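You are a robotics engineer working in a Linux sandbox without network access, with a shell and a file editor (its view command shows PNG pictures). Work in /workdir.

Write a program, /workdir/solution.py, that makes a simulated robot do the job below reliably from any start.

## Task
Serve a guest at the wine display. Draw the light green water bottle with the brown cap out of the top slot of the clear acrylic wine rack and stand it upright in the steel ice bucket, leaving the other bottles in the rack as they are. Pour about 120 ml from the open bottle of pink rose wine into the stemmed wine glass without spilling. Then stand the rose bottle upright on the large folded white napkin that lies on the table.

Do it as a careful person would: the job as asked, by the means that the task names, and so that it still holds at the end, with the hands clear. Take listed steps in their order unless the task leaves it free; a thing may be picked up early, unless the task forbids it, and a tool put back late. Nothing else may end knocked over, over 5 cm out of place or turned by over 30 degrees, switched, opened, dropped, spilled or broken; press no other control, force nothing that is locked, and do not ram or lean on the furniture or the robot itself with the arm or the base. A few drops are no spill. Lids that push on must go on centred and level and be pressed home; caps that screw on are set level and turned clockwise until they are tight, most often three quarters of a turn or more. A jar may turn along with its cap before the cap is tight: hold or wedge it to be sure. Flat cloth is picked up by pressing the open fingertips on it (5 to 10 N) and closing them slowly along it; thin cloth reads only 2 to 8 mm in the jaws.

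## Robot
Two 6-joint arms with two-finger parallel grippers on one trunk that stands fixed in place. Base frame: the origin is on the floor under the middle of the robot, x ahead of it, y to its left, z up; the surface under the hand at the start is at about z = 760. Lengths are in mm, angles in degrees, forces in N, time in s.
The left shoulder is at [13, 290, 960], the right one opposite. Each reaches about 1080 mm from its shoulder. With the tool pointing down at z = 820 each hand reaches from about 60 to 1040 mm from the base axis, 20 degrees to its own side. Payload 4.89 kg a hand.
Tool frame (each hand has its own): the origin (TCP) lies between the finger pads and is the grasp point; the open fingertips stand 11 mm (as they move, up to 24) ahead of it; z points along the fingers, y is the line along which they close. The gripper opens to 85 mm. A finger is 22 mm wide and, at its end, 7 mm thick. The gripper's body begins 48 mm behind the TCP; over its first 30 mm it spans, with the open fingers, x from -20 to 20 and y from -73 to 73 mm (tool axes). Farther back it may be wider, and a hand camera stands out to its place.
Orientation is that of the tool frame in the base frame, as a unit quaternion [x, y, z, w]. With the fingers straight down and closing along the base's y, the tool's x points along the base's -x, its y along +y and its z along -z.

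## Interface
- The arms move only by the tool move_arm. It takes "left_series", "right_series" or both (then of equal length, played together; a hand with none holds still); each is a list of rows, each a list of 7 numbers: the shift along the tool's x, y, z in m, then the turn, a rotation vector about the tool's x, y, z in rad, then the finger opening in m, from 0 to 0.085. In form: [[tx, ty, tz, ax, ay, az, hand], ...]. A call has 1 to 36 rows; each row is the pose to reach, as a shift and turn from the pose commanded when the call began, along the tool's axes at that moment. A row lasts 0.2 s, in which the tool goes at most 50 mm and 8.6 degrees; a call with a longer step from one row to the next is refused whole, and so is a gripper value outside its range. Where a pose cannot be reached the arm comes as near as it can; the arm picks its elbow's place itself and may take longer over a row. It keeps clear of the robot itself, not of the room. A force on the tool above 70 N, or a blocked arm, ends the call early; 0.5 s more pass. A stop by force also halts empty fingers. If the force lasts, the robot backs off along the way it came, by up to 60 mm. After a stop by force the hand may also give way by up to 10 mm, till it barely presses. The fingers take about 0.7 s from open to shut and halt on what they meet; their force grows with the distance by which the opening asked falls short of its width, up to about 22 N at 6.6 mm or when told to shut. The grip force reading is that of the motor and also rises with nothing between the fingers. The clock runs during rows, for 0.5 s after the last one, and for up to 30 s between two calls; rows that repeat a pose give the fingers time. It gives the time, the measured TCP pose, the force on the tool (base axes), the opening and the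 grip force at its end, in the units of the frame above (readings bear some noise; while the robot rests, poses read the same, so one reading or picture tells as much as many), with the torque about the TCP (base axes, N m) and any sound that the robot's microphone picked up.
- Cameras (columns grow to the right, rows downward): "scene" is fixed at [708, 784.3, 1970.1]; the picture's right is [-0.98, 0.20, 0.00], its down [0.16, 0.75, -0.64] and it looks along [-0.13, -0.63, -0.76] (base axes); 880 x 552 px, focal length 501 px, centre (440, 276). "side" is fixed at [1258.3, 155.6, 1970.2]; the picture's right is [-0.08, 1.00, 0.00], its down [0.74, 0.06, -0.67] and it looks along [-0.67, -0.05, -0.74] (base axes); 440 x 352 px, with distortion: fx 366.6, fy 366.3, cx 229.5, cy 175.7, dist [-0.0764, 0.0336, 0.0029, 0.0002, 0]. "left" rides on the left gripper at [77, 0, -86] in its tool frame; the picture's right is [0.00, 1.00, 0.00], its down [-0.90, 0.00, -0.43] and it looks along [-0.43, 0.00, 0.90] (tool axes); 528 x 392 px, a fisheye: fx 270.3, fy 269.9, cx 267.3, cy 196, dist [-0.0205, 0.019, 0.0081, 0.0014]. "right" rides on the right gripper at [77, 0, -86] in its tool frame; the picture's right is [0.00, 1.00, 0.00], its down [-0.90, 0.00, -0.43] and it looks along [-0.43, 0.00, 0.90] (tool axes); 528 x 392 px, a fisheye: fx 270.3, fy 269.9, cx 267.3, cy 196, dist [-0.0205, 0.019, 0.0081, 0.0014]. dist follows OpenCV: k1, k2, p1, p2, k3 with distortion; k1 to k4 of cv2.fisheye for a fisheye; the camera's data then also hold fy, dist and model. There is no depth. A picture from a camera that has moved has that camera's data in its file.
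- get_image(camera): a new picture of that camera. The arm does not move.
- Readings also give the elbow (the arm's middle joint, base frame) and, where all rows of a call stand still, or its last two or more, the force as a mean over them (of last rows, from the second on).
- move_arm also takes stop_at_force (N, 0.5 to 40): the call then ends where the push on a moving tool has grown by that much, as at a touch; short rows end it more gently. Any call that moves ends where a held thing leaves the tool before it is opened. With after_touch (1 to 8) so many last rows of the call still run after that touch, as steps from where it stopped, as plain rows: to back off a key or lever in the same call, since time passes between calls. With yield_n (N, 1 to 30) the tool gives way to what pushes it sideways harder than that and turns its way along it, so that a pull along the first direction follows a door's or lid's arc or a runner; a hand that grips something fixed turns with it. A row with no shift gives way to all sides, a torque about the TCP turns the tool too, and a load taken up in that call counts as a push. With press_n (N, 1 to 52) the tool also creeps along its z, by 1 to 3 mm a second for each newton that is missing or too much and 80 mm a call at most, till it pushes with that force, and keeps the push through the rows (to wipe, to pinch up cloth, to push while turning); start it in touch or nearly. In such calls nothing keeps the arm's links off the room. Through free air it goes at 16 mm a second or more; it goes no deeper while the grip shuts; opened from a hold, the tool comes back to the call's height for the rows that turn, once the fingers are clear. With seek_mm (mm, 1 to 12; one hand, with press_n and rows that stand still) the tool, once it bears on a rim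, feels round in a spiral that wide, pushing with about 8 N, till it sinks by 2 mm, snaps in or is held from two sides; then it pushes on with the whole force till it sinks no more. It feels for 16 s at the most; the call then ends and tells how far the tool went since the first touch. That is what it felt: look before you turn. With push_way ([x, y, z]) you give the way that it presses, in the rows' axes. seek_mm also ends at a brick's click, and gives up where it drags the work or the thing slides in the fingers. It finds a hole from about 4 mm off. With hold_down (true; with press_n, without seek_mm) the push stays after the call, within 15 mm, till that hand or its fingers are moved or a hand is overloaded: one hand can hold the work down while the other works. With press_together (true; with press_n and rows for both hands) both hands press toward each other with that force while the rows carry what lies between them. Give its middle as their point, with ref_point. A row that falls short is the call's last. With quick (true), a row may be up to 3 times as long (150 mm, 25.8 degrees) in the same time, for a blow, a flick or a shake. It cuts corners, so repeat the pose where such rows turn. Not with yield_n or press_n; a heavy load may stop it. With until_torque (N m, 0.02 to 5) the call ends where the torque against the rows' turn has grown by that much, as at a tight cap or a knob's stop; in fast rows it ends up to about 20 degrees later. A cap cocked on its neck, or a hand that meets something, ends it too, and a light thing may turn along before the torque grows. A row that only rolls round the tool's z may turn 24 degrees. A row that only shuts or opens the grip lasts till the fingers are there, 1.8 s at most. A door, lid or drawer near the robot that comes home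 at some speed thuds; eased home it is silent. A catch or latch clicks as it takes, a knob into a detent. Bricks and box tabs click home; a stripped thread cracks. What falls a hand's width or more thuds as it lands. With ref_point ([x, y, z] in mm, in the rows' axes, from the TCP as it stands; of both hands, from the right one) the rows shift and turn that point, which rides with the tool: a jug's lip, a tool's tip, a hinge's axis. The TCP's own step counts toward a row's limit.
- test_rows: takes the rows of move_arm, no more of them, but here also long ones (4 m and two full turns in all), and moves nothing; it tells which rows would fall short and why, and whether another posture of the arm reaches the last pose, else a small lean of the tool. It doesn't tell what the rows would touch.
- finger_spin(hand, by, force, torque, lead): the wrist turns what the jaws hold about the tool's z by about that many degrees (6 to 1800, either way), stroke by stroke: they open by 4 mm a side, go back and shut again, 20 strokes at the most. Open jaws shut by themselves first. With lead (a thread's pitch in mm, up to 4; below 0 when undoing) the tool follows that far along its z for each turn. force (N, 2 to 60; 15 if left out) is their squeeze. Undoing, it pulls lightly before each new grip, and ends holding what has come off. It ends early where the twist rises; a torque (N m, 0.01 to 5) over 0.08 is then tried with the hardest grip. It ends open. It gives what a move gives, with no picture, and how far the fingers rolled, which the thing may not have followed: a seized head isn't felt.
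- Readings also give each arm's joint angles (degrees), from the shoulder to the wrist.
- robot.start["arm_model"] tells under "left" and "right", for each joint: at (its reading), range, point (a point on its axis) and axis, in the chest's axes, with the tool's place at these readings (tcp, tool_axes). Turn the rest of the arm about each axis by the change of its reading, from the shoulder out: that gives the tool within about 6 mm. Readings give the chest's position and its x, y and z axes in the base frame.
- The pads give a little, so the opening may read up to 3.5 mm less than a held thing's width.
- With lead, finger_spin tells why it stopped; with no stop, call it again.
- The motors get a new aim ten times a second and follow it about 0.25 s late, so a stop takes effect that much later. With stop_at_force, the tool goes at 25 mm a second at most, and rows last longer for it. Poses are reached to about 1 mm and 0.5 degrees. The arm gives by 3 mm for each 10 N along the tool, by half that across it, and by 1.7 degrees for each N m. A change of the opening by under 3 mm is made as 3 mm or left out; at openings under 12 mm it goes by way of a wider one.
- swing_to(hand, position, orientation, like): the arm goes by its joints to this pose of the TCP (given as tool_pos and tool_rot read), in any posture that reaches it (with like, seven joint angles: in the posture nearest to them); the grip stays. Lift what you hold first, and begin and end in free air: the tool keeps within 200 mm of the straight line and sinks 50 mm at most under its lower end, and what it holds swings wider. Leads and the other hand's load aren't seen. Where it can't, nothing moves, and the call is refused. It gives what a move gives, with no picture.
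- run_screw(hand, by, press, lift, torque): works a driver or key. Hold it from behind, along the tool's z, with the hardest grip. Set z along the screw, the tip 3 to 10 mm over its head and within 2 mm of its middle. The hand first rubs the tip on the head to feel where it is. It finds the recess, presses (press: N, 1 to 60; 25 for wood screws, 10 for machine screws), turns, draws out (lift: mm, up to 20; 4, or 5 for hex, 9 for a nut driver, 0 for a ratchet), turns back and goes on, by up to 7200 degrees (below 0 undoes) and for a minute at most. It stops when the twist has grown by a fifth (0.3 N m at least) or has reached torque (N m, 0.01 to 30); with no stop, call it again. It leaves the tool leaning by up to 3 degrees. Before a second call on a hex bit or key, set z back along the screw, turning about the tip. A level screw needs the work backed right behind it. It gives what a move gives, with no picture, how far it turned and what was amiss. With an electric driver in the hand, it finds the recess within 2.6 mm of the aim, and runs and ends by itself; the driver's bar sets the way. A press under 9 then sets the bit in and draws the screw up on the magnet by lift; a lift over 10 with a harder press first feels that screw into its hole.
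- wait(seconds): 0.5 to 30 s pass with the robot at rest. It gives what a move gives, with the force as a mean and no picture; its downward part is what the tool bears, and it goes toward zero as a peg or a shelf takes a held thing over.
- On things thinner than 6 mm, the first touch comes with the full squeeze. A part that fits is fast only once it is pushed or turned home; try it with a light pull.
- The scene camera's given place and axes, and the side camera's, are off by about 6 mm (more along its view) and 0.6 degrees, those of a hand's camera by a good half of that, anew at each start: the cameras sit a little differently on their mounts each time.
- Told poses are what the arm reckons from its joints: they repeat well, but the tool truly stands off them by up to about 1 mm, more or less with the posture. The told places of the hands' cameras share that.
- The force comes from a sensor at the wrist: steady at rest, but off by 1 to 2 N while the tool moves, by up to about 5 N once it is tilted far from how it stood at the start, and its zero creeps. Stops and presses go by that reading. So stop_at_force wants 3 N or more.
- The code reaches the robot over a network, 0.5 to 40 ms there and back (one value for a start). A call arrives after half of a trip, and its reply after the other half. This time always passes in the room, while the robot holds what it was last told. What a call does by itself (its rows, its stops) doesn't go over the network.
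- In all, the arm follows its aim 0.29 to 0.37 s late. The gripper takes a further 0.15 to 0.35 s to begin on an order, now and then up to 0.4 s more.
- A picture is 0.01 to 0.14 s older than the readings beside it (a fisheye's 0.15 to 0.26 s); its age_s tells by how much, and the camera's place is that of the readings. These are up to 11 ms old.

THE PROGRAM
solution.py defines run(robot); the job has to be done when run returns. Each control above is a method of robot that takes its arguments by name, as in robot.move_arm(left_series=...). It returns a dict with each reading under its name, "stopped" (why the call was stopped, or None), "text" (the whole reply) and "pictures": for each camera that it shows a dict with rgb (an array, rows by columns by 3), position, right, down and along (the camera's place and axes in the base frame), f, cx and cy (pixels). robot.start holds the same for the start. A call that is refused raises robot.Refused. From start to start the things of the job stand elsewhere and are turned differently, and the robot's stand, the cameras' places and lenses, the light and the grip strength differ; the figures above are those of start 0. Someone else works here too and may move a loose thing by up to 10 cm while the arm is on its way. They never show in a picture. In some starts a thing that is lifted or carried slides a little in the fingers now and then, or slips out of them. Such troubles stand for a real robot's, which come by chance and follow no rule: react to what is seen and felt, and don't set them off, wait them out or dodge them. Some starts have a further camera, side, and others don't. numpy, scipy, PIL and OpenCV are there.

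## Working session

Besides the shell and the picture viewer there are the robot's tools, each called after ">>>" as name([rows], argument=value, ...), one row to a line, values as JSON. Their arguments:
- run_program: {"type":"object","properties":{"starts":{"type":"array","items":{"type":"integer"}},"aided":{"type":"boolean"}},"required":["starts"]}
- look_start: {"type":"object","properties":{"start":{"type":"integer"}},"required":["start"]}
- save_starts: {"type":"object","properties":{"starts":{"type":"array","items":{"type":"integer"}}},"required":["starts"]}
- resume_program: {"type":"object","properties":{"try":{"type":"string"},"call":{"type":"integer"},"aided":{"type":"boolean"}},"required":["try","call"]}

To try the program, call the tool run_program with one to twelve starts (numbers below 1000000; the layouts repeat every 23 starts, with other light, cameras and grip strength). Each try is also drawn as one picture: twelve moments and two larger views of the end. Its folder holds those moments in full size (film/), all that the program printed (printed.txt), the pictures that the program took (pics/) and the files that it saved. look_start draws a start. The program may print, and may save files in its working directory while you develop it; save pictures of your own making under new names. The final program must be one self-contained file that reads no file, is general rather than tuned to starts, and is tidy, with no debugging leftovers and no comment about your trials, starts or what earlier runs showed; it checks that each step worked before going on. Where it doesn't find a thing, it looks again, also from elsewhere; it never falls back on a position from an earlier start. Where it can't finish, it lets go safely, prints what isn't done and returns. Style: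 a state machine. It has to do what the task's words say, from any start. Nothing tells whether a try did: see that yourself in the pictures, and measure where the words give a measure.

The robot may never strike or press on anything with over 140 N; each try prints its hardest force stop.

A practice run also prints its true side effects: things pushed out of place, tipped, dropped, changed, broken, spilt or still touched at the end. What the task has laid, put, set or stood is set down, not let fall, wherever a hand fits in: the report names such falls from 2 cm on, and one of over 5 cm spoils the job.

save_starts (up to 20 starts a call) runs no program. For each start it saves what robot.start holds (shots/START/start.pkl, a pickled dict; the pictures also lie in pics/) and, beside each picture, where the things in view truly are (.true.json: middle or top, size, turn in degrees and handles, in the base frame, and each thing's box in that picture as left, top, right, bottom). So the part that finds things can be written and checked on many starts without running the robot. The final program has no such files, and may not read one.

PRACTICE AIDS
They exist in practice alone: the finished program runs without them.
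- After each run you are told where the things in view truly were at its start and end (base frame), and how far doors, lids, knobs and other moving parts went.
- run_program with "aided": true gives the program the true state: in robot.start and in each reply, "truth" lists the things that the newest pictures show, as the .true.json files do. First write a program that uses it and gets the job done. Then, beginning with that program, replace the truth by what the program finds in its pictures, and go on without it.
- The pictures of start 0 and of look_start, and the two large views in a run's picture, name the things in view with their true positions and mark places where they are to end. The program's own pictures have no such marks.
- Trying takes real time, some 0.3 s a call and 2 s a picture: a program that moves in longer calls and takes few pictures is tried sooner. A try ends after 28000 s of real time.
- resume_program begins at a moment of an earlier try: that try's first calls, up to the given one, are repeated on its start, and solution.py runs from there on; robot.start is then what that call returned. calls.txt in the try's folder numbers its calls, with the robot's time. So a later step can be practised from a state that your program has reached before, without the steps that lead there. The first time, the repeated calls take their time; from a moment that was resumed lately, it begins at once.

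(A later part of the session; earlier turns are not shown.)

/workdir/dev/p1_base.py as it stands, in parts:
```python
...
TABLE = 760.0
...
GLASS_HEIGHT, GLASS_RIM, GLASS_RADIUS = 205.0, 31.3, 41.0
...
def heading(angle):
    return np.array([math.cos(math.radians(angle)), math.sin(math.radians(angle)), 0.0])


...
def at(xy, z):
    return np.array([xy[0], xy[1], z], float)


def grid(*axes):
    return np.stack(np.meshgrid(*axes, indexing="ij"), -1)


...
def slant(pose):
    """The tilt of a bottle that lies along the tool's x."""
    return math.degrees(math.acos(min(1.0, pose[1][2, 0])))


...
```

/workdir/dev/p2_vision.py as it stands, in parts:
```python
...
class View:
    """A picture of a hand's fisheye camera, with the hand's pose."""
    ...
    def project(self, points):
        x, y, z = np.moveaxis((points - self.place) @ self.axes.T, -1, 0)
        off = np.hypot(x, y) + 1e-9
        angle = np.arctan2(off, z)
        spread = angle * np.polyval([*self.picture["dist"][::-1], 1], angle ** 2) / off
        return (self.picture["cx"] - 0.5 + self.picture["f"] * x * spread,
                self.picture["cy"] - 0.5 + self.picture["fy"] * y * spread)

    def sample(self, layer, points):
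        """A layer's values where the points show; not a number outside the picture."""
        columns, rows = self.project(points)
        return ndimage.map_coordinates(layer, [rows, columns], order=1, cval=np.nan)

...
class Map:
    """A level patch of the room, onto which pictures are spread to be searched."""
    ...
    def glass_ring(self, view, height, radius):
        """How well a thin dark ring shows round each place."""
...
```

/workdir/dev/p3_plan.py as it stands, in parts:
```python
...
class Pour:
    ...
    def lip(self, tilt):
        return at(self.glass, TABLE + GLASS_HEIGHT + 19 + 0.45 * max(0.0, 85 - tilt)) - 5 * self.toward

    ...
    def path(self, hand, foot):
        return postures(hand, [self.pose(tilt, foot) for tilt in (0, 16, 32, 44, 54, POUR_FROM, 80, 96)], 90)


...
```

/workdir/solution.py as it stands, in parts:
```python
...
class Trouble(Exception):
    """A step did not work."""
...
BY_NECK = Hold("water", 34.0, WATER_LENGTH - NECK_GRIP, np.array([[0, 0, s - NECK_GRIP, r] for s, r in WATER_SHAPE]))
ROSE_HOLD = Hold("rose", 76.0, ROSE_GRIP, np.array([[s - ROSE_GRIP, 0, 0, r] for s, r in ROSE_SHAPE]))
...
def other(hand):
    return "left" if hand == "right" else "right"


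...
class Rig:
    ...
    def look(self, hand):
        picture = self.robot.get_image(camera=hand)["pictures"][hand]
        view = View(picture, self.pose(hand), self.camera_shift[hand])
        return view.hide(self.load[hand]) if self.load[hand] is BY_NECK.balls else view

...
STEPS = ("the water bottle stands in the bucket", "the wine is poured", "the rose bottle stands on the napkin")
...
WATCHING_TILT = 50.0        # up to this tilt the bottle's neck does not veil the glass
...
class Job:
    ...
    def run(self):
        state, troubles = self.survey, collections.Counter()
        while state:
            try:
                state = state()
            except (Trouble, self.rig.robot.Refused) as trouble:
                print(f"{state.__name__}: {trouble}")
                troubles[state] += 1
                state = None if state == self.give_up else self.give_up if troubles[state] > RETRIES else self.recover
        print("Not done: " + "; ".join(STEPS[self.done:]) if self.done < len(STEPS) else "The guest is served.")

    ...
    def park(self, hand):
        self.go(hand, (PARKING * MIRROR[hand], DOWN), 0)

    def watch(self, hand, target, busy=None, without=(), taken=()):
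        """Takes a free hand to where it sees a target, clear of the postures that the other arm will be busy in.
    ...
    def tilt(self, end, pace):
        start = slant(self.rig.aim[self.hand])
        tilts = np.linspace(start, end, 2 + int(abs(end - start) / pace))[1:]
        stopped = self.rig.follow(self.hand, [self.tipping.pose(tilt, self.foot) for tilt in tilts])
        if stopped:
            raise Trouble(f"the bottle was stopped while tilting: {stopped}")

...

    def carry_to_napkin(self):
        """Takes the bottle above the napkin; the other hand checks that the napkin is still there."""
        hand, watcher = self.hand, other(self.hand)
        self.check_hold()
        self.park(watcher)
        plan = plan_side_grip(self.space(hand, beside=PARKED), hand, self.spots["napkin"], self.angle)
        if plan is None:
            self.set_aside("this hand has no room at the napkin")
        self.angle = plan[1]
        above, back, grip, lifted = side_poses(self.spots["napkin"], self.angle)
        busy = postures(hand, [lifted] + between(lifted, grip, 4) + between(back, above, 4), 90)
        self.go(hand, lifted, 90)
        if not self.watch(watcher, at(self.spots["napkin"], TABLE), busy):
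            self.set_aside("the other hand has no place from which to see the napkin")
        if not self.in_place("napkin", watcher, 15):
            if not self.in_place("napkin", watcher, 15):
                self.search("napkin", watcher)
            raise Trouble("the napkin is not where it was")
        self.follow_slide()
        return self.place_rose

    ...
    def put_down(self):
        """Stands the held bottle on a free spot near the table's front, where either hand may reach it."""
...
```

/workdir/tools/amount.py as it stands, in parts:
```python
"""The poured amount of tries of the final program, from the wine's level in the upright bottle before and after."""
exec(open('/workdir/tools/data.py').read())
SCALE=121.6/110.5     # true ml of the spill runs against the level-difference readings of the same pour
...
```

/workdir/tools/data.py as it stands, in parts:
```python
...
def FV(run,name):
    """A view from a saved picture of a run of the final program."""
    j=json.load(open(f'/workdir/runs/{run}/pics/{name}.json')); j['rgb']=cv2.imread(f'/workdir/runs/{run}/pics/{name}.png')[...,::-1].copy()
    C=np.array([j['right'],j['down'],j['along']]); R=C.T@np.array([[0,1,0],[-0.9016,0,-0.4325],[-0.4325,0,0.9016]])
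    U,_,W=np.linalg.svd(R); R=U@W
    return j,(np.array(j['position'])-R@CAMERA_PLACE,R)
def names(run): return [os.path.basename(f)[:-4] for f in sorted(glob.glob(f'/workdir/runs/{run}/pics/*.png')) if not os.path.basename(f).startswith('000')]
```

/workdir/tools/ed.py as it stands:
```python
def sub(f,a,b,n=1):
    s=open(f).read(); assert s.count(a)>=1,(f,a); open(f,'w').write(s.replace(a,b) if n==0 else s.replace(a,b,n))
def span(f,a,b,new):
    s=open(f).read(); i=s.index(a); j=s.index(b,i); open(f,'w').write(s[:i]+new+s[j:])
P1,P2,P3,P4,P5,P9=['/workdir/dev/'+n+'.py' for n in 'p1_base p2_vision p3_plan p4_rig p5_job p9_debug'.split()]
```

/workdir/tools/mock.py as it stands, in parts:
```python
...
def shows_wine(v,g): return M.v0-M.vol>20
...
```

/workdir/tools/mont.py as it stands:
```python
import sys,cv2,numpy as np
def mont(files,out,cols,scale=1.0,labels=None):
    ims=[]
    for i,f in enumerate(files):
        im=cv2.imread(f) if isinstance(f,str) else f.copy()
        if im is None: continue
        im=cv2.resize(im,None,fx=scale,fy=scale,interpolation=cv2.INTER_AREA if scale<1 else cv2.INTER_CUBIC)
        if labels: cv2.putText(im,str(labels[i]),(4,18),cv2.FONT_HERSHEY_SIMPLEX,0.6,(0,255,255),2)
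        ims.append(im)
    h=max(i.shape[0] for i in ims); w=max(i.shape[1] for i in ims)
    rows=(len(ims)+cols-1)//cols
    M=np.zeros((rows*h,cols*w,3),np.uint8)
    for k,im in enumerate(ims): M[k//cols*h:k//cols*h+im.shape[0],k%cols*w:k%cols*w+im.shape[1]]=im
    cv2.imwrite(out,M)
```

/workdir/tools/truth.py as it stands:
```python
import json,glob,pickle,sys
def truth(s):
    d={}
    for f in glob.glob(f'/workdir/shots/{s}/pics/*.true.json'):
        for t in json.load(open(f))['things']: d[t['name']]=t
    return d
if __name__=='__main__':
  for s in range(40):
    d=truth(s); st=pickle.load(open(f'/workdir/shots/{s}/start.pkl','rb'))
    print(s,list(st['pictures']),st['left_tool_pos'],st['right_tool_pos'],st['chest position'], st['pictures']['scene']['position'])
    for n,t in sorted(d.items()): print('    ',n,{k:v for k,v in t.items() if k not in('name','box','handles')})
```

View /workdir/v/w5033.png

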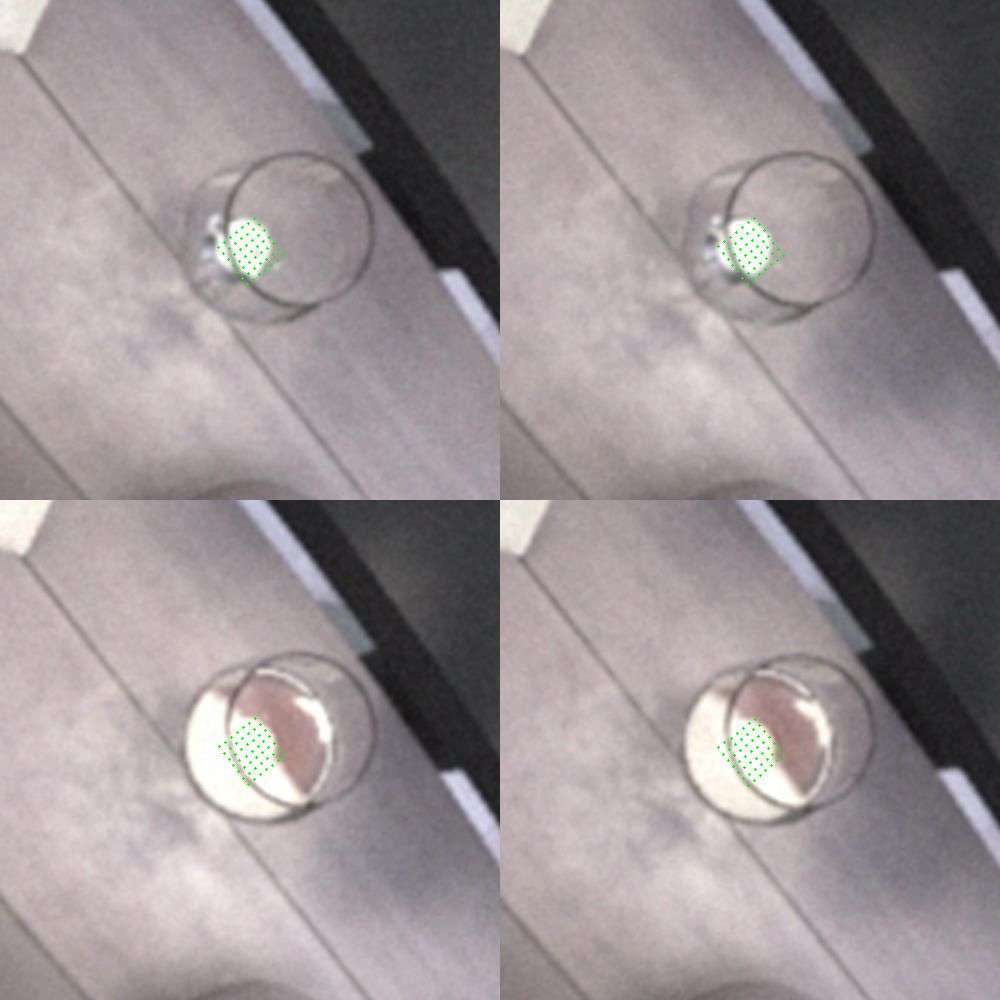

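```bash
cd /workdir && ls runs | sed 's/_start.*//' | sort | uniq -c | tr '\n' ';'; echo; cat > /tmp/b.py <<'E'
exec(open('/workdir/tools/data.py').read())
rows=[]
def stats(v,g):
    old=np.nanmedian(v.sample(v.red,at(g, TABLE + 122) + grid(*[np.arange(-12, 13, 4.0)] * 2, [0.0]).reshape(-1, 3)))
    P=grid(*[np.arange(-27, 28, 3.0)] * 2, [0.0]).reshape(-1, 3); P=P[np.linalg.norm(P,axis=1)<=28]
    r=v.sample(v.red,at(g,TABLE+135)+P)
    ring=np.array([heading(a)*d for a in range(0,360,10) for d in (55,62)])
    o=np.nanmedian(v.sample(v.red,at(g,TABLE+135)+ring))
    return old,np.nanpercentile(r,50),np.nanpercentile(r,75),np.nanpercentile(r,85),o
crops=[]
for d in sorted(glob.glob('/workdir/runs/02[45]_start*')):
    run=os.path.basename(d); N=names(run); F={n:FV(run,n) for n in N}
    tilted=[n for n in N if abs(F[n][1][1][2,2])<0.1 and slant(F[n][1])>60]
    hand=tilted[-1][4:]; W=[n for n in N if not n.endswith(hand)]
    first=[n for n in tilted if n.endswith(hand)][0]
    # pour pictures: tilt 68
    t68=[n for n in tilted if n.endswith(hand) and n>'060']
    before=[n for n in W if n<t68[0]][-2:]; after=[n for n in W if n>t68[0]][0]
    V=lambda n: View(*F[n],np.zeros(3))
    p=F[t68[0]][1]; lip=p[0]+171*p[1][:,0]
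    v0=V(before[0]); g=None
    area=Map(lip[:2]-90,lip[:2]+90,1.0); m=area.glass_ring(v0,TABLE+GLASS_HEIGHT,GLASS_RIM); m[np.linalg.norm(area.places-lip[:2],axis=-1)>45]=0
    g=area.places[np.unravel_index(np.argmax(m),m.shape)]
    print(run[9:],np.round(stats(v0,g),3).tolist(),np.round(stats(V(after),g),3).tolist())
    v=V(after); c,r=v.project(at(g,TABLE+140)); im=cv2.copyMakeBorder(F[after][0]['rgb'][...,::-1],60,60,60,60,0)[int(r)+10:int(r)+110,int(c)+10:int(c)+110]
    im=cv2.resize(im,None,fx=2,fy=2,interpolation=cv2.INTER_CUBIC); cv2.putText(im,run[9:],(3,14),0,0.5,(0,255,255),1); crops.append(im)
cv2.imwrite('/workdir/v/glasses.png',np.vstack([np.hstack(crops[i:i+6]) for i in range(0,24,6)]))
E
python3 /tmp/b.py 2>&1 | sed 's/\([0-9]\.[0-9][0-9][0-9]\)[0-9]*/\1/g'
```

```text
      1 003;      1 004;      1 005;      1 006;      1 007;     10 008;      1 009;      6 010;      2 011;      2 012;      1 013;      4 014;     12 015;      5 016;     12 017;      3 018;      1 019;     12 020;      8 021;      1 022;      1 023;     12 024;     12 025;
5014 [0.003, 0.006, 0.008, 0.009, 0.010] [0.123, 0.118, 0.134, 0.138, 0.016]
5015 [0.008, 0.008, 0.013, 0.016, 0.014] [0.138, 0.136, 0.153, 0.158, 0.017]
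5016 [0.008, 0.009, 0.014, 0.017, 0.017] [0.120, 0.108, 0.125, 0.129, 0.019]
5017 [0.003, 0.009, 0.014, 0.017, 0.014] [0.119, 0.123, 0.138, 0.146, 0.017]
5018 [0.004, 0.009, 0.013, 0.014, 0.010] [0.122, 0.111, 0.123, 0.131, 0.014]
5019 [-0.0, 0.002, 0.006, 0.007, 0.004] [0.119, 0.115, 0.131, 0.137, 0.008]
5020 [-0.003, 0.003, 0.008, 0.010, 0.018] [0.105, 0.090, 0.112, 0.123, 0.014]
5021 [0.006, 0.012, 0.017, 0.019, 0.020] [0.131, 0.128, 0.143, 0.149, 0.024]
5022 [0.004, 0.007, 0.012, 0.014, 0.008] [0.135, 0.122, 0.135, 0.140, 0.013]
5023 [0.001, 0.003, 0.007, 0.009, 0.007] [0.138, 0.128, 0.148, 0.153, 0.008]
5024 [0.010, 0.009, 0.014, 0.016, 0.014] [0.125, 0.111, 0.128, 0.134, 0.019]
5025 [0.0, 0.003, 0.006, 0.007, 0.008] [0.138, 0.128, 0.145, 0.155, 0.016]
5026 [0.012, 0.009, 0.014, 0.018, 0.019] [0.128, 0.123, 0.137, 0.143, 0.018]
5027 [-0.007, -0.002, 0.004, 0.004, 0.006] [0.112, 0.104, 0.116, 0.123, 0.008]
5028 [0.006, 0.010, 0.014, 0.014, 0.014] [0.136, 0.136, 0.146, 0.158, 0.021]
5029 [0.003, 0.003, 0.008, 0.010, 0.008] [0.123, 0.118, 0.133, 0.141, 0.013]
5030 [0.004, 0.004, 0.008, 0.009, 0.008] [0.129, 0.125, 0.136, 0.142, 0.007]
5031 [0.003, -0.001, 0.007, 0.008, 0.008] [0.126, 0.112, 0.130, 0.136, 0.012]
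5032 [-0.004, -0.010, 0.002, 0.008, 0.008] [0.143, 0.128, 0.146, 0.155, 0.010]
5033 [-0.034, 0.008, 0.017, 0.021, 0.018] [-0.029, -0.009, 0.129, 0.146, 0.026]
5034 [0.007, 0.006, 0.010, 0.013, 0.013] [0.146, 0.131, 0.150, 0.158, 0.018]
5036 [0.010, 0.013, 0.016, 0.017, 0.020] [0.133, 0.127, 0.142, 0.148, 0.026]
5038 [0.007, 0.009, 0.016, 0.017, 0.019] [0.157, 0.144, 0.163, 0.168, 0.032]
5043 [-0.002, 0.003, 0.008, 0.010, 0.019] [0.127, 0.112, 0.129, 0.140, 0.016]
```

View /workdir/v/glasses.png

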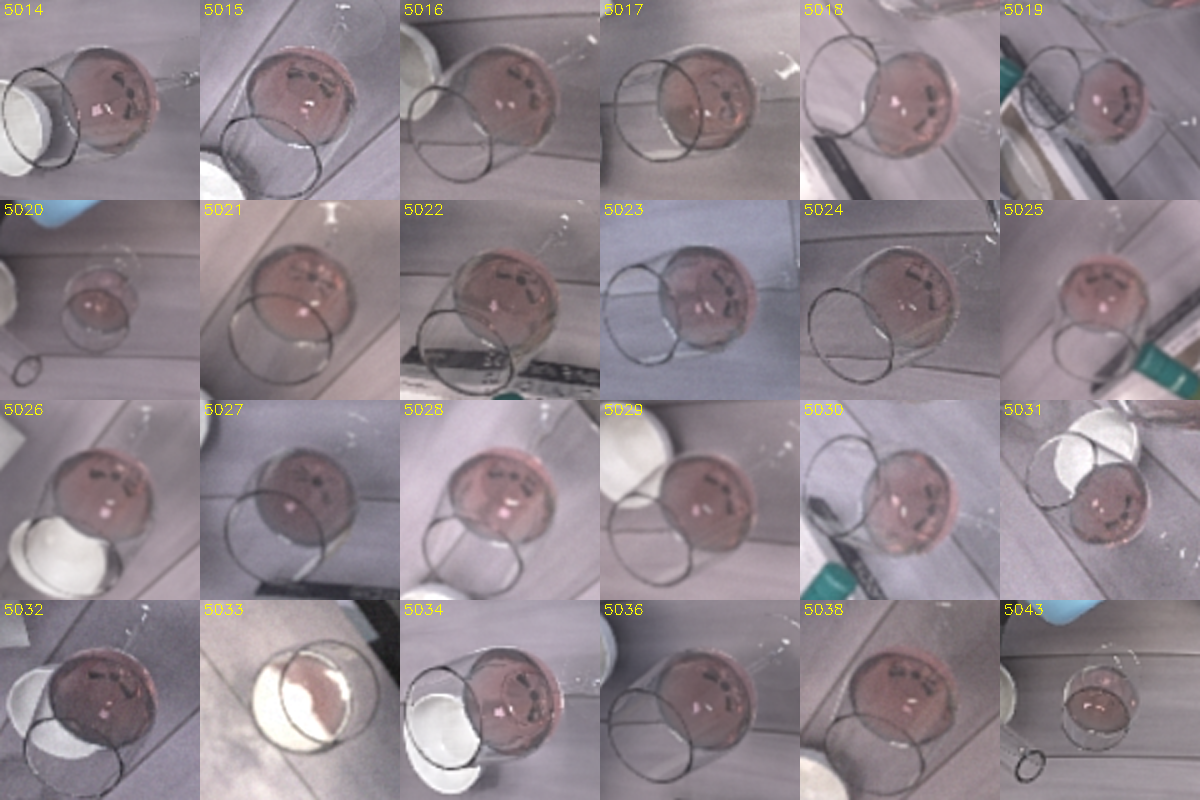

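```bash
cd /workdir && cat tools/ed.py tools/final.sh tools/exp.sh; grep -n "shows_wine" -A6 dev/p2_vision.py; grep -n "def pour" -A36 dev/p5_job.py; grep -n "def put_down" -A42 dev/p5_job.py; grep -n "shows_wine" tools/*.py dev/*.py; ls dev
```

```text
def sub(f,a,b,n=1):
    s=open(f).read(); assert s.count(a)>=1,(f,a); open(f,'w').write(s.replace(a,b) if n==0 else s.replace(a,b,n))
def span(f,a,b,new):
    s=open(f).read(); i=s.index(a); j=s.index(b,i); open(f,'w').write(s[:i]+new+s[j:])
P1,P2,P3,P4,P5,P9=['/workdir/dev/'+n+'.py' for n in 'p1_base p2_vision p3_plan p4_rig p5_job p9_debug'.split()]
#!/bin/bash
# the final program: the sources without log lines
cd /workdir; cat dev/p1_base.py dev/p2_vision.py dev/p3_plan.py dev/p4_rig.py dev/p5_job.py | grep -vP "(?<![.\w])log\(" > solution.py; python3 -m py_compile solution.py && wc -l solution.py
#!/bin/bash
# build the solution with an experiment appended: exp.sh file
cd /workdir; cat dev/p1_base.py dev/p2_vision.py dev/p3_plan.py dev/p4_rig.py dev/p5_job.py $1 dev/p9_debug.py > solution.py; python3 -m py_compile solution.py && wc -l solution.py
303:def shows_wine(view, glass):
304-    """Whether the bowl of the glass looks pink."""
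305-    bowl = at(glass, TABLE + 122) + grid(*[np.arange(-12, 13, 4.0)] * 2, [0.0]).reshape(-1, 3)
306-    log('pink',np.nanmedian(view.sample(view.red, bowl)))
307-    return np.nanmedian(view.sample(view.red, bowl)) > 0.06
418:    def pour(self):
419-        """Measures what is in the bottle, lets the portion run out and checks that it has."""
420-        watcher = other(self.hand)
421-        self.tipping.glass = self.spots["glass"]
422-        self.rig.move(self.hand, *self.tipping.pose(0, self.foot))
423-        self.readings.append(self.read_wine(WATCHING_TILT))
424-        if not self.in_place("glass", watcher, 10, 0.7):
425-            raise Trouble("the glass is not under the lip")
426-        left = self.read_wine(READING_TILT, 10 if self.full is None else 18)
427-        if self.full is None:
428-            self.readings.append(left)
429-            left = self.full = agreed(self.readings)
430-            log('V0',self.full,np.array(self.readings,float))
431-            if self.full is None:
432-                raise Trouble("the wine's level is not clear")
433-            self.rest = self.full - PORTION
434-        if left and left > self.rest + 30:
435-            self.let_run(left)
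436-            left = self.read_wine(READING_TILT, 18)
437-        log('POURED',left and self.full-left)
438-        if left and self.full - left < PORTION - SHORTFALL:
439-            self.rest -= PORTION - (self.full - left)
440-            raise Trouble("too little wine has run out")
441-        self.tilt(WATCHING_TILT, 3)
442-        if not shows_wine(self.rig.look(watcher), self.spots["glass"]):
443-            raise Trouble("the wine is not to be seen in the glass")
444-        self.tilt(0, 3.5)
445-        self.done = 2
446-        return self.carry_to_napkin
447-
448-    def let_run(self, left):
449-        """Tilts slowly, so that the wine runs gently, till the bottle can hold no more than the rest."""
450-        rig, brim, goal = self.rig, brim_tilt(left), brim_tilt(self.rest) + CLING
451-        self.tilt(brim - 1, 2)
452-        self.follow_slide()
453-        self.tilt(brim - 1, 2)      # takes the lip back over the glass if the bottle has slid
454-        self.tilt(brim + 2, 0.4)
555:    def put_down(self):
556-        """Stands the held bottle on a free spot near the table's front, where either hand may reach it."""
557-        rig, hand = self.rig, self.hand
558-        foot = self.foot if self.hold is ROSE_HOLD else self.hold.foot
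559-        space = self.space(hand, low=True)
560-        for aside, before in itertools.product(sorted(range(-450, 451, 50), key=abs), (350, 280, 210)):
561-            spot = np.array([self.rack[0] - before, aside])
562-            if self.hold is BY_NECK:
563-                above, slope = (at(spot, TALLEST + foot + 45), DOWN), 0
564-            else:
565-                plan = plan_side_grip(space, hand, spot)
566-                above, slope = plan and side_poses(spot, plan[1])[3], 90
567-            if above is None or posture(hand, above, slope) is None or space.distance(at(spot, TABLE + 130)) < 70:
568-                continue
569-            self.go(hand, above, slope)
570-            if rig.feel_down(hand, TABLE + foot):
571-                self.release()
572-                return
573-            rig.move(hand, above[0])
574-        raise Trouble("there is no safe place for the bottle")
575-
576-    def set_aside(self, reason):
577-        """Puts the rose bottle down, so that the hand with more room can take it."""
578-        self.put_down()
579-        raise Trouble(reason)
580-
581-    def give_up(self):
582-        """Leaves a held bottle where it is safe, and takes the hands clear."""
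583-        self.back_off()
584-        if self.hold is BY_CAP:
585-            self.rig.move("left", self.rack + CAP_GRIP * AHEAD, step=10)
586-            self.release()
587-        elif self.hold:
588-            self.park(other(self.hand))
589-            self.put_down()
590-        self.back_off()
591-        return self.finish()
592-
593-
594-def run(robot):
595-    Job(robot).run()
tools/mock.py:101:def shows_wine(v,g): return M.v0-M.vol>20
dev/e7.py:5:shows_wine=lambda v,g: True
dev/p2_vision.py:303:def shows_wine(view, glass):
dev/p5_job.py:442:        if not shows_wine(self.rig.look(watcher), self.spots["glass"]):
d1.py
e1.py
e2.py
e3.py
e4.py
e5.py
e6.py
e7.py
e8.py
e9.py
lib.py
p1_base.py
p2_vision.py
p3_plan.py
p4_rig.py
p5_job.py
p9_debug.py
```

```bash
cd /workdir && cat > /tmp/e.py <<'E'
exec(open('/workdir/tools/ed.py').read())
span(P2,'def shows_wine','    return np.nanmedian(view.sample(view.red, bowl)) > 0.06\n','''def shows_wine(view, glass):
    """Whether a good part of the glass's bowl looks pink; glare may hide the rest."""
    disc = np.array([radius * heading(angle) for radius in (9, 17, 23, 27) for angle in range(0, 360, 10)])
    return np.nanpercentile(view.sample(view.red, at(glass, TABLE + 135) + disc), 85) > 0.06
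''')
sub(P2,'    return np.nanmedian(view.sample(view.red, bowl)) > 0.06\n','')
span(P5,'''        self.tilt(WATCHING_TILT, 3)
        if not shows_wine''','    def let_run','''        self.tilt(WATCHING_TILT, 3)
        self.tilt(0, 3.5)
        return self.check_glass

''')
sub(P5,'''    def carry_to_napkin(self):''','''    def check_glass(self):
        """The wine has to show in the glass. Where glare hides it, the other hand looks from elsewhere."""
        watcher, glass, taken = other(self.hand), self.spots["glass"], []
        for _ in range(4):
            if taken and not self.watch(watcher, at(glass, TABLE + GLASS_HEIGHT), without=["glass"], taken=taken):
                break
            view = self.rig.look(watcher)
            if shows_wine(view, glass):
                self.done = 2
                return self.carry_to_napkin
            taken.append(view.place)
        raise Trouble("the wine is not to be seen in the glass")

    def carry_to_napkin(self):''')
span(P5,'    def put_down(self):','            if self.hold is BY_NECK:\n                above, slope','''    def put_down(self, preferred=()):
        """Stands the held bottle on a preferred spot, or else on a free one where either hand may reach it."""
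        rig, hand = self.rig, self.hand
        foot = self.foot if self.hold is ROSE_HOLD else self.hold.foot
        space = self.space(hand, low=True)
        front = [np.array([self.rack[0] - before, aside])
                 for aside in sorted(range(-450, 451, 50), key=abs) for before in (350, 280, 210)]
        for spot in [*preferred, *front]:
''')
sub(P5,'''            self.park(other(self.hand))
            self.put_down()
''','''            self.park(other(self.hand))
            self.put_down([self.spots["napkin"]] if self.hold is ROSE_HOLD else [])
''')
sub(P5,'''        print("Not done: " + "; ".join(STEPS[self.done:]) if self.done < len(STEPS) else "The guest is served.")''',
'''        left = "; ".join(STEPS[self.done:])
        print(f"Not done or not confirmed: {left}" if left else "The guest is served.")''')
E
python3 /tmp/e.py && bash tools/final.sh && awk 'length>120' solution.py | wc -l && grep -n "def shows_wine" -B3 -A9 solution.py && cat tools/mock.py | sed -n 90,140p; cat runs/025_start5033/calls.txt | sed -n 128,138p | cut -c1-150
```

```text
1379 solution.py
0
550-    return float(np.mean(group)) if len(group) > 1 else None
551-
552-
553:def shows_wine(view, glass):
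554-    """Whether a good part of the glass's bowl looks pink; glare may hide the rest."""
555-    disc = np.array([radius * heading(angle) for radius in (9, 17, 23, 27) for angle in range(0, 360, 10)])
556-    return np.nanpercentile(view.sample(view.red, at(glass, TABLE + 135) + disc), 85) > 0.06
557-
558-
559-# ---------------------------------------------------------------- plans
560-
561-STANDOFF = 62.0             # the open fingertips are clear of the rose bottle this far back
562-ENOUGH_ROOM = 45.0
def sees(v,name):
    c,r=v.project(at(M.P[name],760+HEIGHTS.get(name,92))); return 10<c<518 and 10<r<350 and not (name=='glass' and M.P[name][0]>630 and v.place[2]>1490)
def find_camera_shift(v): return np.zeros(3)
def find_anywhere(name,views,b=None): return M.P[name]+M.rng.normal(0,2,2) if sum(sees(v,name) for v in views)>1 else None
def find_near(name,v,spot,share=1): return M.P[name]+M.rng.normal(0,1,2) if sees(v,name) and apart(spot,M.P[name])<LOOKS[name].reach else None
def spot_cap(v): return M.tip+(10,2,0)
def fit_cap(views,guess,steps=0,axis=AHEAD): return M.tip if axis[0] else guess
def find_rose_foot(v,foot): return at(M.P['rose'],760) if apart(foot,M.P['rose'])<10 else None
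def read_upright_wine(v,foot): return M.vol+M.rng.normal(0,2.5)
def find_held_foot(v,last): return 125+M.rng.normal(0,1.5)
def read_tilted_wine(v,foot,e): return M.vol+M.rng.normal(0,2.5)
def shows_wine(v,g): return M.v0-M.vol>20
for n in [int(a) for a in sys.argv[1:] if a[0]!='-']:
    if n%23==21: continue
    M=Mock(n); t=time.time(); import io,contextlib; buf=io.StringIO()
    with contextlib.redirect_stdout(sys.stdout if VERB else buf): run(M)
    print(n,'ok' if M.inb and apart(M.P['rose'],M.P['napkin'])<30 and abs(M.v0-M.vol-120)<15 else 'FAIL',round(M.v0-M.vol),M.hand,M.least,'t',round(M.t),'calls',M.calls,'pics',M.pics,'cpu',round(time.time()-t),M.by if VERB else '',[l for l in buf.getvalue().split('\n') if l and not l.startswith(('Poured','The guest'))], M.lay if n>=1000 and (buf.getvalue().count('\n')>1 or M.least[0]<1) else '',flush=True)
128 214.6 s get_image
129 216.8 s move_arm
130 216.8 s get_image
131 217.9 s move_arm
132 221.5 s move_arm
133 223.3 s swing_to
134 225.0 s swing_to
135 226.1 s swing_to
136 228.2 s swing_to
137 230.0 s swing_to
138 230.0 s get_image
```

```bash
cd /workdir && nproc; sed 's/^def shows_wine.*/def shows_wine(v,g):\n    M.nlook=getattr(M,"nlook",0)+1; return M.nlook>int(os.environ["NL"])/; 1i import os' tools/mock.py > tools/mock_glare.py
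(NL=0 python3 tools/mock_glare.py $(seq 0 22) > /tmp/m0.txt 2>&1 &
NL=2 python3 tools/mock_glare.py $(seq 0 22) > /tmp/m2.txt 2>&1 &
NL=3 python3 tools/mock_glare.py $(seq 1000 1020) > /tmp/m3.txt 2>&1 &
NL=99 python3 tools/mock_glare.py 0 3 6 9 12 19 > /tmp/m99.txt 2>&1 & wait); for f in 0 2 3 99; do echo NL $f; cut -c1-260 /tmp/m$f.txt; done
```

```text
2
NL 0
0 ok 108 right (1, 'take_body', 'right') t 231 calls 117 pics 31 cpu 4  [] 
1 ok 106 right (1, 'take_body', 'right') t 214 calls 109 pics 31 cpu 4  [] 
2 ok 107 right (1, 'take_body', 'right') t 200 calls 103 pics 31 cpu 4  [] 
3 ok 110 right (1, 'take_body', 'right') t 204 calls 105 pics 31 cpu 5  [] 
4 ok 112 right (1, 'take_body', 'right') t 226 calls 113 pics 31 cpu 4  [] 
5 ok 111 right (1, 'take_body', 'right') t 223 calls 113 pics 33 cpu 6  [] 
6 ok 110 left (1, 'take_body', 'right') t 220 calls 112 pics 31 cpu 5  [] 
7 ok 112 right (1, 'take_body', 'right') t 206 calls 105 pics 31 cpu 5  [] 
8 ok 108 right (1, 'take_body', 'right') t 205 calls 105 pics 31 cpu 5  [] 
9 ok 112 right (1, 'take_body', 'right') t 222 calls 112 pics 31 cpu 5  [] 
10 ok 111 right (1, 'take_body', 'right') t 208 calls 103 pics 31 cpu 4  [] 
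11 FAIL 105 right (1, 'take_body', 'right') t 209 calls 106 pics 33 cpu 6  [] 
12 FAIL 105 right (1, 'take_body', 'right') t 217 calls 111 pics 31 cpu 5  [] 
13 ok 112 right (1, 'take_body', 'right') t 232 calls 117 pics 31 cpu 5  [] 
14 ok 112 right (1, 'take_body', 'right') t 226 calls 114 pics 31 cpu 5  [] 
15 ok 108 right (1, 'take_body', 'right') t 208 calls 106 pics 31 cpu 4  [] 
16 ok 106 right (1, 'take_body', 'right') t 224 calls 114 pics 33 cpu 6  [] 
17 ok 112 right (1, 'take_body', 'right') t 222 calls 112 pics 31 cpu 4  [] 
18 FAIL 105 right (1, 'take_body', 'right') t 207 calls 106 pics 31 cpu 4  [] 
19 ok 113 right (1, 'take_body', 'right') t 216 calls 111 pics 31 cpu 4  [] 
20 ok 110 right (1, 'take_body', 'right') t 222 calls 114 pics 31 cpu 4  [] 
22 ok 107 right (1, 'take_body', 'right') t 204 calls 104 pics 31 cpu 4  [] 
NL 2
0 ok 108 right (1, 'take_body', 'right') t 239 calls 121 pics 33 cpu 5  [] 
1 ok 106 right (1, 'take_body', 'right') t 220 calls 112 pics 33 cpu 5  [] 
2 ok 107 right (1, 'take_body', 'right') t 206 calls 106 pics 33 cpu 6  [] 
3 ok 110 right (1, 'take_body', 'right') t 210 calls 108 pics 33 cpu 6  [] 
4 ok 112 right (1, 'take_body', 'right') t 232 calls 116 pics 33 cpu 5  [] 
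5 ok 111 right (1, 'take_body', 'right') t 225 calls 114 pics 35 cpu 8  [] 
6 ok 110 left (1, 'take_body', 'right') t 270 calls 140 pics 43 cpu 24  ['check_glass: the wine is not to be seen in the glass', 'check_glass: the wine is not to be seen in the glass'] 
7 ok 112 right (1, 'take_body', 'right') t 212 calls 108 pics 33 cpu 6  [] 
8 ok 108 right (1, 'take_body', 'right') t 211 calls 108 pics 33 cpu 5  [] 
9 ok 112 right (1, 'take_body', 'right') t 228 calls 115 pics 33 cpu 6  [] 
10 ok 111 right (1, 'take_body', 'right') t 216 calls 107 pics 33 cpu 5  [] 
11 FAIL 105 right (1, 'take_body', 'right') t 217 calls 110 pics 35 cpu 6  [] 
12 FAIL 105 right (1, 'take_body', 'right') t 223 calls 114 pics 33 cpu 5  [] 
13 ok 112 right (1, 'take_body', 'right') t 240 calls 121 pics 33 cpu 6  [] 
14 ok 112 right (1, 'take_body', 'right') t 234 calls 118 pics 33 cpu 5  [] 
15 ok 108 right (1, 'take_body', 'right') t 216 calls 110 pics 33 cpu 4  [] 
16 ok 106 right (1, 'take_body', 'right') t 232 calls 118 pics 35 cpu 4  [] 
17 ok 112 right (1, 'take_body', 'right') t 240 calls 121 pics 33 cpu 3  [] 
18 FAIL 105 right (1, 'take_body', 'right') t 217 calls 111 pics 33 cpu 3  [] 
19 ok 113 right (1, 'take_body', 'right') t 218 calls 112 pics 33 cpu 3  [] 
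20 ok 110 right (1, 'take_body', 'right') t 228 calls 117 pics 33 cpu 2  [] 
22 ok 107 right (1, 'take_body', 'right') t 210 calls 107 pics 33 cpu 2  [] 
NL 3
1000 ok 110 right (1, 'take_body', 'right') t 213 calls 107 pics 34 cpu 5  [] 
1001 ok 114 right (-23, 'carry_to_napkin', 'left') t 288 calls 142 pics 40 cpu 11  ['carry_to_napkin: the other hand has no place from which to see the napkin'] {'water': [796, 47], 'rose': [531, 165], 'bucket': [318, 157], 'glass': [495, 32], 'napkin': [282, 
1002 ok 111 right (1, 'take_body', 'right') t 227 calls 115 pics 36 cpu 7  [] 
1003 ok 115 right (1, 'take_body', 'right') t 222 calls 113 pics 34 cpu 5  [] 
1004 ok 106 right (1, 'take_body', 'right') t 214 calls 110 pics 34 cpu 6  [] 
1005 FAIL 104 right (1, 'take_body', 'right') t 225 calls 115 pics 34 cpu 6  [] 
1006 ok 114 right (1, 'take_body', 'right') t 221 calls 112 pics 34 cpu 6  [] 
1007 ok 106 right (1, 'take_body', 'right') t 218 calls 111 pics 36 cpu 7  [] 
1008 ok 111 right (1, 'take_body', 'right') t 223 calls 113 pics 34 cpu 6  [] 
1009 ok 108 right (1, 'take_body', 'right') t 227 calls 116 pics 34 cpu 6  [] 
1011 ok 107 right (1, 'take_body', 'right') t 235 calls 119 pics 34 cpu 6  [] 
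1012 ok 106 right (1, 'take_body', 'right') t 209 calls 107 pics 34 cpu 6  [] 
1013 ok 108 right (1, 'take_body', 'right') t 238 calls 121 pics 34 cpu 5  [] 
1014 ok 111 right (1, 'take_body', 'right') t 224 calls 112 pics 34 cpu 5  [] 
1015 ok 109 right (1, 'take_body', 'right') t 224 calls 115 pics 34 cpu 6  [] 
1016 ok 107 right (1, 'take_body', 'right') t 220 calls 111 pics 34 cpu 6  [] 
1017 ok 110 right (1, 'take_body', 'right') t 213 calls 107 pics 34 cpu 4  [] 
1018 ok 109 right (1, 'take_body', 'right') t 244 calls 123 pics 36 cpu 6  [] 
1019 FAIL 103 right (1, 'take_body', 'right') t 209 calls 107 pics 34 cpu 5  [] 
1020 ok 111 right (1, 'take_body', 'right') t 237 calls 118 pics 36 cpu 5  [] 
NL 99
0 ok 108 right (-23, 'give_up', 'right') t 369 calls 191 pics 64 cpu 14  ['check_glass: the wine is not to be seen in the glass', 'check_glass: the wine is not to be seen in the glass', 'check_glass: the wine is not to be seen in the glass', 'check_glass: the 
3 ok 110 right (-23, 'give_up', 'right') t 341 calls 178 pics 64 cpu 18  ['check_glass: the wine is not to be seen in the glass', 'check_glass: the wine is not to be seen in the glass', 'check_glass: the wine is not to be seen in the glass', 'check_glass: the 
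6 ok 110 left (-23, 'give_up', 'left') t 312 calls 163 pics 49 cpu 51  ['check_glass: the wine is not to be seen in the glass', 'check_glass: the wine is not to be seen in the glass', 'check_glass: the wine is not to be seen in the glass', 'check_glass: the wi
9 ok 112 right (-22, 'give_up', 'right') t 359 calls 185 pics 64 cpu 16  ['check_glass: the wine is not to be seen in the glass', 'check_glass: the wine is not to be seen in the glass', 'check_glass: the wine is not to be seen in the glass', 'check_glass: the 
12 FAIL 105 right (-22, 'give_up', 'right') t 351 calls 183 pics 64 cpu 12  ['check_glass: the wine is not to be seen in the glass', 'check_glass: the wine is not to be seen in the glass', 'check_glass: the wine is not to be seen in the glass', 'check_glass: t
19 ok 113 right (-22, 'give_up', 'right') t 360 calls 188 pics 64 cpu 10  ['check_glass: the wine is not to be seen in the glass', 'check_glass: the wine is not to be seen in the glass', 'check_glass: the wine is not to be seen in the glass', 'check_glass: the
```

```bash
cd /workdir && sed -n 1,89p tools/mock.py
```

```text
"""Kinematic mock with stubbed vision. usage: mock.py [-v] [events] starts..."""
import sys,pickle,time; sys.path.insert(0,'/workdir/tools')
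from truth import truth
for f in ('p1_base','p2_vision','p3_plan','p4_rig','p5_job'): exec(compile(open(f'/workdir/dev/{f}.py').read(),f,'exec'))
np.set_printoptions(precision=1,suppress=True,linewidth=200)
VERB='-v' in sys.argv; EV=[a[2:] for a in sys.argv if a.startswith('--')]
def log(*a):
    if a[0]=='STATE': M.state=a[1]; M.event()
    if VERB and a[0] in('STATE','choose','pour plan','napkin plan','POURED') : print('   ',*a)
class Mock:
    class Refused(Exception): pass
    def __init__(s,n):
        s.start=pickle.load(open(f'/workdir/shots/{n%23}/start.pkl','rb')); s.L=dict(s.start); d=truth(n%23); s.rng=np.random.default_rng(n)
        s.P={k:np.array((d[x].get('centre') or d[x].get('top'))[:2],float) for k,x in dict(water='mineral water bottle',rose='rose wine bottle',bucket='wine bucket',glass='wine glass',napkin='folded napkin').items()}
        if n>=1000:
            w=s.P['water']; B=dict(bucket=((-525,55),(-265,470)),rose=((-575,-100),(-260,185)),glass=((-340 if s.rng.random()<.85 else -520,-140),(-185,115)),napkin=((-530,-425),(-452,-130)))
            D={('bucket','rose'):170,('bucket','glass'):165,('rose','glass'):115,('rose','napkin'):190,('glass','napkin'):200,('bucket','napkin'):250}
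            while True:
                P={k:w+s.rng.uniform(*b) for k,b in B.items()}
                if all(apart(P[a],P[b])>d for (a,b),d in D.items()) and P['bucket'][0]>315 and P['bucket'][1]<450 and apart(P['bucket'],(60,420))>280: break
            s.P.update(P); s.lay={k:v.round().astype(int).tolist() for k,v in s.P.items()}
        s.P['tumbler']=s.P['water']+(-266,-407); s.tip=at(s.P['water']-(141.5,0),1202)
        s.Q={h:np.delete(s.L[h+'_joint angles'],2) for h in HANDS}; s.held=None; s.hand=None; s.vol=s.rng.uniform(510,705); s.v0=s.vol; s.t=0; s.least=(999,); s.ev=list(EV); s.W={h:85 for h in HANDS}; s.calls=0; s.pics=0; s.inb=False; s.rack=s.tip.copy(); s.by={}
    def event(s):
        for e in list(s.ev):
            what,name,state=e.split(':')
            if state==s.state:
                s.ev.remove(e)
                if what=='move':
                    R=dict(rose=38,bucket=86,glass=41,napkin=100,tumbler=40)
                    while True:
                        p=s.P[name]+heading(s.rng.uniform(0,360))[:2]*s.rng.uniform(40,100)
                        if all(apart(p,s.P[k])>R[name]+R[k]+8 for k in R if k!=name and k!=s.held) and p[0]-R[name]>s.tip[0]-480 and p[0]+R[name]<s.tip[0]+10: break
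                    s.P[name]=p
                if what=='slip': s.W[s.hand]=0; s.held=None
    def out(s,stopped=None):
        s.L.setdefault('x',0)
        s.calls+=1; s.t+=.5
        for h,q in s.Q.items():
            p,R=forward(h,q); s.L[h+'_tool_pos']=p.tolist(); s.L[h+'_tool_rot']=Rotation.from_matrix(R).as_quat().tolist(); s.L[h+'_joint angles']=np.insert(q,2,0).tolist(); s.L[h+'_gripper_width']=s.W[h]
        s.L['clock']=s.t; s.L['stopped']=stopped; s.L['text']=''; return dict(s.L)
    def check(s,h):
        S=Space(); x,y=s.rack[:2]; S.boxes+=[((x-12,y-95,0),(2000,y+95,1070)),((x-12,y-95,0),(2000,y-58,1145)),((x-12,y+58,0),(2000,y+95,1145)),((x+91,y-180,0),(2000,y+180,1335)),((x-8,y+195,0),(2000,2000,1620))]; S.cylinders+=[(x-143,y-815,66,1360),(*s.P['tumbler'],40,852)]
        if s.state not in('place_water','check_water') : S.cylinders+=[(*s.P['bucket'],86,950)]+[(*s.P['bucket'],22,1047)]*int(s.inb)
        if s.state!='pour': S.cylinders+=[(*s.P['glass'],41,965)]
        if s.held!='rose' and s.state not in('grip_rose','check_rose','recover','place_rose'): S.cylinders+=[(*s.P['rose'],38,985),(*s.P['rose'],15,1057)]
        load=lambda k:{'cap':BY_CAP.balls,'body':BY_BODY.balls,'neck':BY_NECK.balls,'rose':ROSE_HOLD.balls}.get(s.held,NO_BALLS) if k==s.hand and s.state not in('take_body','hand_over') else NO_BALLS
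        S.add_balls(*arm_balls(other(h),s.Q[other(h)],load(other(h))))
        p=forward(h,s.Q[h])[0]
        st=s.state in('draw_water','grip_rose','lift_rose','place_rose') or (s.state=='place_water' and p[2]<1100) or (s.state=='turn_water' and h=='right' and p[0]>x-61)
        c=round(S.clearance(h,s.Q[h],load(h),st)); s.least=min(s.least,(c,s.state,h)); s.by[s.state]=min(s.by.get(s.state,999),c)
    def move_arm(s,**k):
        for h in HANDS:
            if h+'_series' in k:
                p0,R0=forward(h,s.Q[h]); last=(p0,R0)
                for r in k[h+'_series']:
                    p=p0+R0@r[:3]*1000; R=R0@Rotation.from_rotvec(r[3:6]).as_matrix(); sol=inverse(h,(p,R))
                    assert np.linalg.norm(p-last[0])<50 and Rotation.from_matrix(R@last[1].T).magnitude()<math.radians(8.6),('long row',s.state); last=(p,R)
                    if not sol: print('NO IK',s.state,p); return s.out()
                    q=min(sol,key=lambda q:abs(q-s.Q[h]).sum())
                    if abs(q-s.Q[h]).max()>25: print('JUMP',s.state,s.Q[h],q)
                    s.Q[h]=q; s.t+=.2; s.check(h)
                    if r[6]==0 and s.W[h]==85:
                        k2='rose' if s.inb and apart(p,s.P['rose'])<6 else None if s.inb else {None:'cap','cap':'body','body':'neck'}[s.held]
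                        s.W[h]={'cap':32,'neck':32,'body':77,'rose':75.6,None:0}[k2]
                        if k2: s.hand,s.held=h,k2
                    if s.held=='cap' and h==s.hand: s.tip=p-CAP_GRIP*AHEAD
                    if r[6]>0.08 and s.W[h]<85:
                        s.W[h]=85
                        if h==s.hand:
                            if s.held=='rose': s.P['rose']=p[:2]; s.z=p[2]
                            if s.held=='neck': s.inb=apart(p,s.P['bucket'])<25 and p[2]<1015
                            s.held=None
                    if s.hand==h and s.held and 'stop_at_force' in k and p[2]<{'neck':1012,'rose':892}.get(s.held,0): return s.out('touch')
                    if s.hand==h and s.held=='rose': s.flow(.2)
        if s.held=='rose': s.flow(.5)
        return s.out()
    def flow(s,dt):
        tilt=math.degrees(math.acos(min(1,forward(s.hand,s.Q[s.hand])[1][2,0]))); s.vol-=dt*10*max(0,tilt-brim_tilt(s.vol)-1.0)
    def swing_to(s,hand,position,orientation,like):
        for q in np.linspace(s.Q[hand],np.delete(like,2),8): s.Q[hand]=q; s.check(hand)
        s.t+=1.5; return s.out()
    def wait(s,seconds):
        if s.held=='rose': [s.flow(seconds/20) for _ in range(20)]
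        s.t+=seconds-.5; return s.out()
    def get_image(s,camera):
        s.pics+=1; p,R=forward(camera,s.Q[camera]); pic=dict(s.start['pictures'][camera]); pic['rgb']=pic['rgb'][:8,:8]; pic['position']=p+R@CAMERA_PLACE
        pic['right'],pic['down'],pic['along']=np.array([[0,1,0],[-0.9016,0,-0.4325],[-0.4325,0,0.9016]])@R.T
        return {'pictures':{camera:pic}}
```

```bash
cd /workdir && cat > dev/e10.py <<'E'


_sw=shows_wine; _n=[0]
def shows_wine(v,g):
    global RETRIES
    _n[0]+=1; r=_sw(v,g); print('look',_n[0],v.place.round(),r)
    if g[0]>590 and g[1]<-100:
        RETRIES=0; return False
    return r and _n[0]>3
E
bash tools/exp.sh dev/e10.py
```

```text
1447 solution.py
```

>>> run_program(starts=[5033,5043,5028], aided=true)

```text
start 5033: the program ran to its end; ended at 252 s after 151 calls; force stops 0; side effects: none; picture: runs/026_start5033/film.png
truly, at the start (base frame, mm): mineral water bottle middle [796.0, -3.0, 1203.0], turned 90.0 degrees; wine bucket top [435.0, 59.0, 764.0], turned 74.0 degrees; rose wine bottle middle [274.0, 46.0, 908.0], turned 98.0 degrees; wine glass middle [323.0, -127.0, 862.0], turned 89.0 degrees; folded napkin middle [306.0, -421.0, 763.0], turned 122.0 degrees; bottle opener middle [750.0, 325.0, 1247.0], turned -15.0 degrees; screw cap middle [653.0, 73.0, 1127.0], turned 90.0 degrees; screw cap middle [662.0, -3.0, 1202.0], turned 90.0 degrees; bottle stopper middle [735.0, 365.0, 1009.0], turned -102.0 degrees; wooden block sign middle [730.0, 530.0, 1265.0], turned -86.0 degrees; bottle stopper middle [730.0, 485.0, 1073.0], turned -80.0 degrees; foil capsule middle [684.0, -3.0, 1051.0], turned 90.0 degrees; ice bucket handle middle [491.0, 42.0, 927.0], turned to 93.0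 degrees (shut 93.0, open -93.0); white wine bottle middle [798.0, 73.0, 1128.0], turned 90.0 degrees; cocktail book middle [920.0, 385.0, 1248.0], turned -93.0 degrees; cocktail book middle [920.0, 385.0, 1272.0], turned -90.0 degrees
truly, at the end (base frame, mm): mineral water bottle middle [439.0, 55.0, 904.0], turned 133.0 degrees; rose wine bottle middle [304.0, -418.0, 915.0], turned -142.0 degrees; wine glass middle [323.0, -127.0, 862.0], turned 89.0 degrees; folded napkin middle [306.0, -421.0, 763.0], turned 122.0 degrees
truly, parts that move: ice bucket handle turns from 93 (shut) to -93 (open) degrees: 93 at the start, 93 to 93 on the way, 93 at the end
look 1 [ 429. -165. 1277.] True
look 2 [ 317.  -93. 1295.] True
look 3 [ 413.   28. 1244.] True
look 4 [ 302. -239. 1278.] True
The guest is served.

start 5043: the program ran to its end; ended at 378 s after 198 calls; force stops 0; side effects: none; picture: runs/026_start5043/film.png
truly, at the start (base frame, mm): mineral water bottle middle [896.0, -53.0, 1203.0], turned 90.0 degrees; wine bucket top [426.0, 37.0, 764.0], turned 169.0 degrees; rose wine bottle middle [606.0, 3.0, 908.0], turned 33.0 degrees; wine glass middle [601.0, -134.0, 862.0], turned 2.0 degrees; folded napkin middle [387.0, -232.0, 763.0], turned 30.0 degrees; bottle opener middle [850.0, 275.0, 1247.0], turned -15.0 degrees; ice bucket handle middle [438.0, 95.0, 927.0], turned to 93.0 degrees (shut 93.0, open -93.0); screw cap middle [753.0, 23.0, 1127.0], turned 90.0 degrees; wooden block sign middle [830.0, 480.0, 1265.0], turned -86.0 degrees; bottle stopper middle [830.0, 435.0, 1073.0], turned -80.0 degrees; bottle stopper middle [835.0, 315.0, 1009.0], turned -102.0 degrees; screw cap middle [762.0, -53.0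, 1202.0], turned 90.0 degrees
truly, at the end (base frame, mm): mineral water bottle middle [422.0, 40.0, 904.0], turned 135.0 degrees; rose wine bottle middle [391.0, -233.0, 915.0], turned -162.0 degrees; wine glass middle [601.0, -134.0, 862.0], turned 2.0 degrees; folded napkin middle [387.0, -232.0, 763.0], turned 30.0 degrees
truly, parts that move: ice bucket handle turns from 93 (shut) to -93 (open) degrees: 93 at the start, 93 to 93 on the way, 93 at the end
carry_to_glass: this hand has no room to pour
lift_rose: the rose bottle has slipped in the jaws
look 1 [ 561.   95. 1202.] True
look 2 [ 608.  -97. 1294.] True
look 3 [ 467.  -18. 1245.] True
look 4 [ 572.   40. 1444.] True
check_glass: the wine is not to be seen in the glass
Not done or not confirmed: the wine is poured; the rose bottle stands on the napkin

start 5028: the program ran to its end; ended at 256 s after 156 calls; force stops 0; side effects: none; picture: runs/026_start5028/film.png
truly, at the start (base frame, mm): mineral water bottle middle [846.0, 47.0, 1203.0], turned 90.0 degrees; wine bucket top [539.0, 274.0, 764.0], turned 173.0 degrees; rose wine bottle middle [361.0, 93.0, 908.0], turned 46.0 degrees; wine glass middle [520.0, 79.0, 862.0], turned -90.0 degrees; folded napkin middle [320.0, -167.0, 763.0], turned -172.0 degrees
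truly, at the end (base frame, mm): mineral water bottle middle [545.0, 273.0, 904.0], turned 132.0 degrees; rose wine bottle middle [319.0, -163.0, 915.0], turned 65.0 degrees; wine glass middle [520.0, 79.0, 862.0], turned -90.0 degrees; folded napkin middle [320.0, -167.0, 763.0], turned -172.0 degrees
truly, parts that move: ice bucket handle turns from 93 (shut) to -93 (open) degrees: 93 at the start, 93 to 93 on the way, 93 at the end
look 1 [ 479.  310. 1201.] True
look 2 [ 527.  113. 1296.] True
look 3 [ 502.  -33. 1277.] True
look 4 [ 409.  273. 1312.] True
The guest is served.
```

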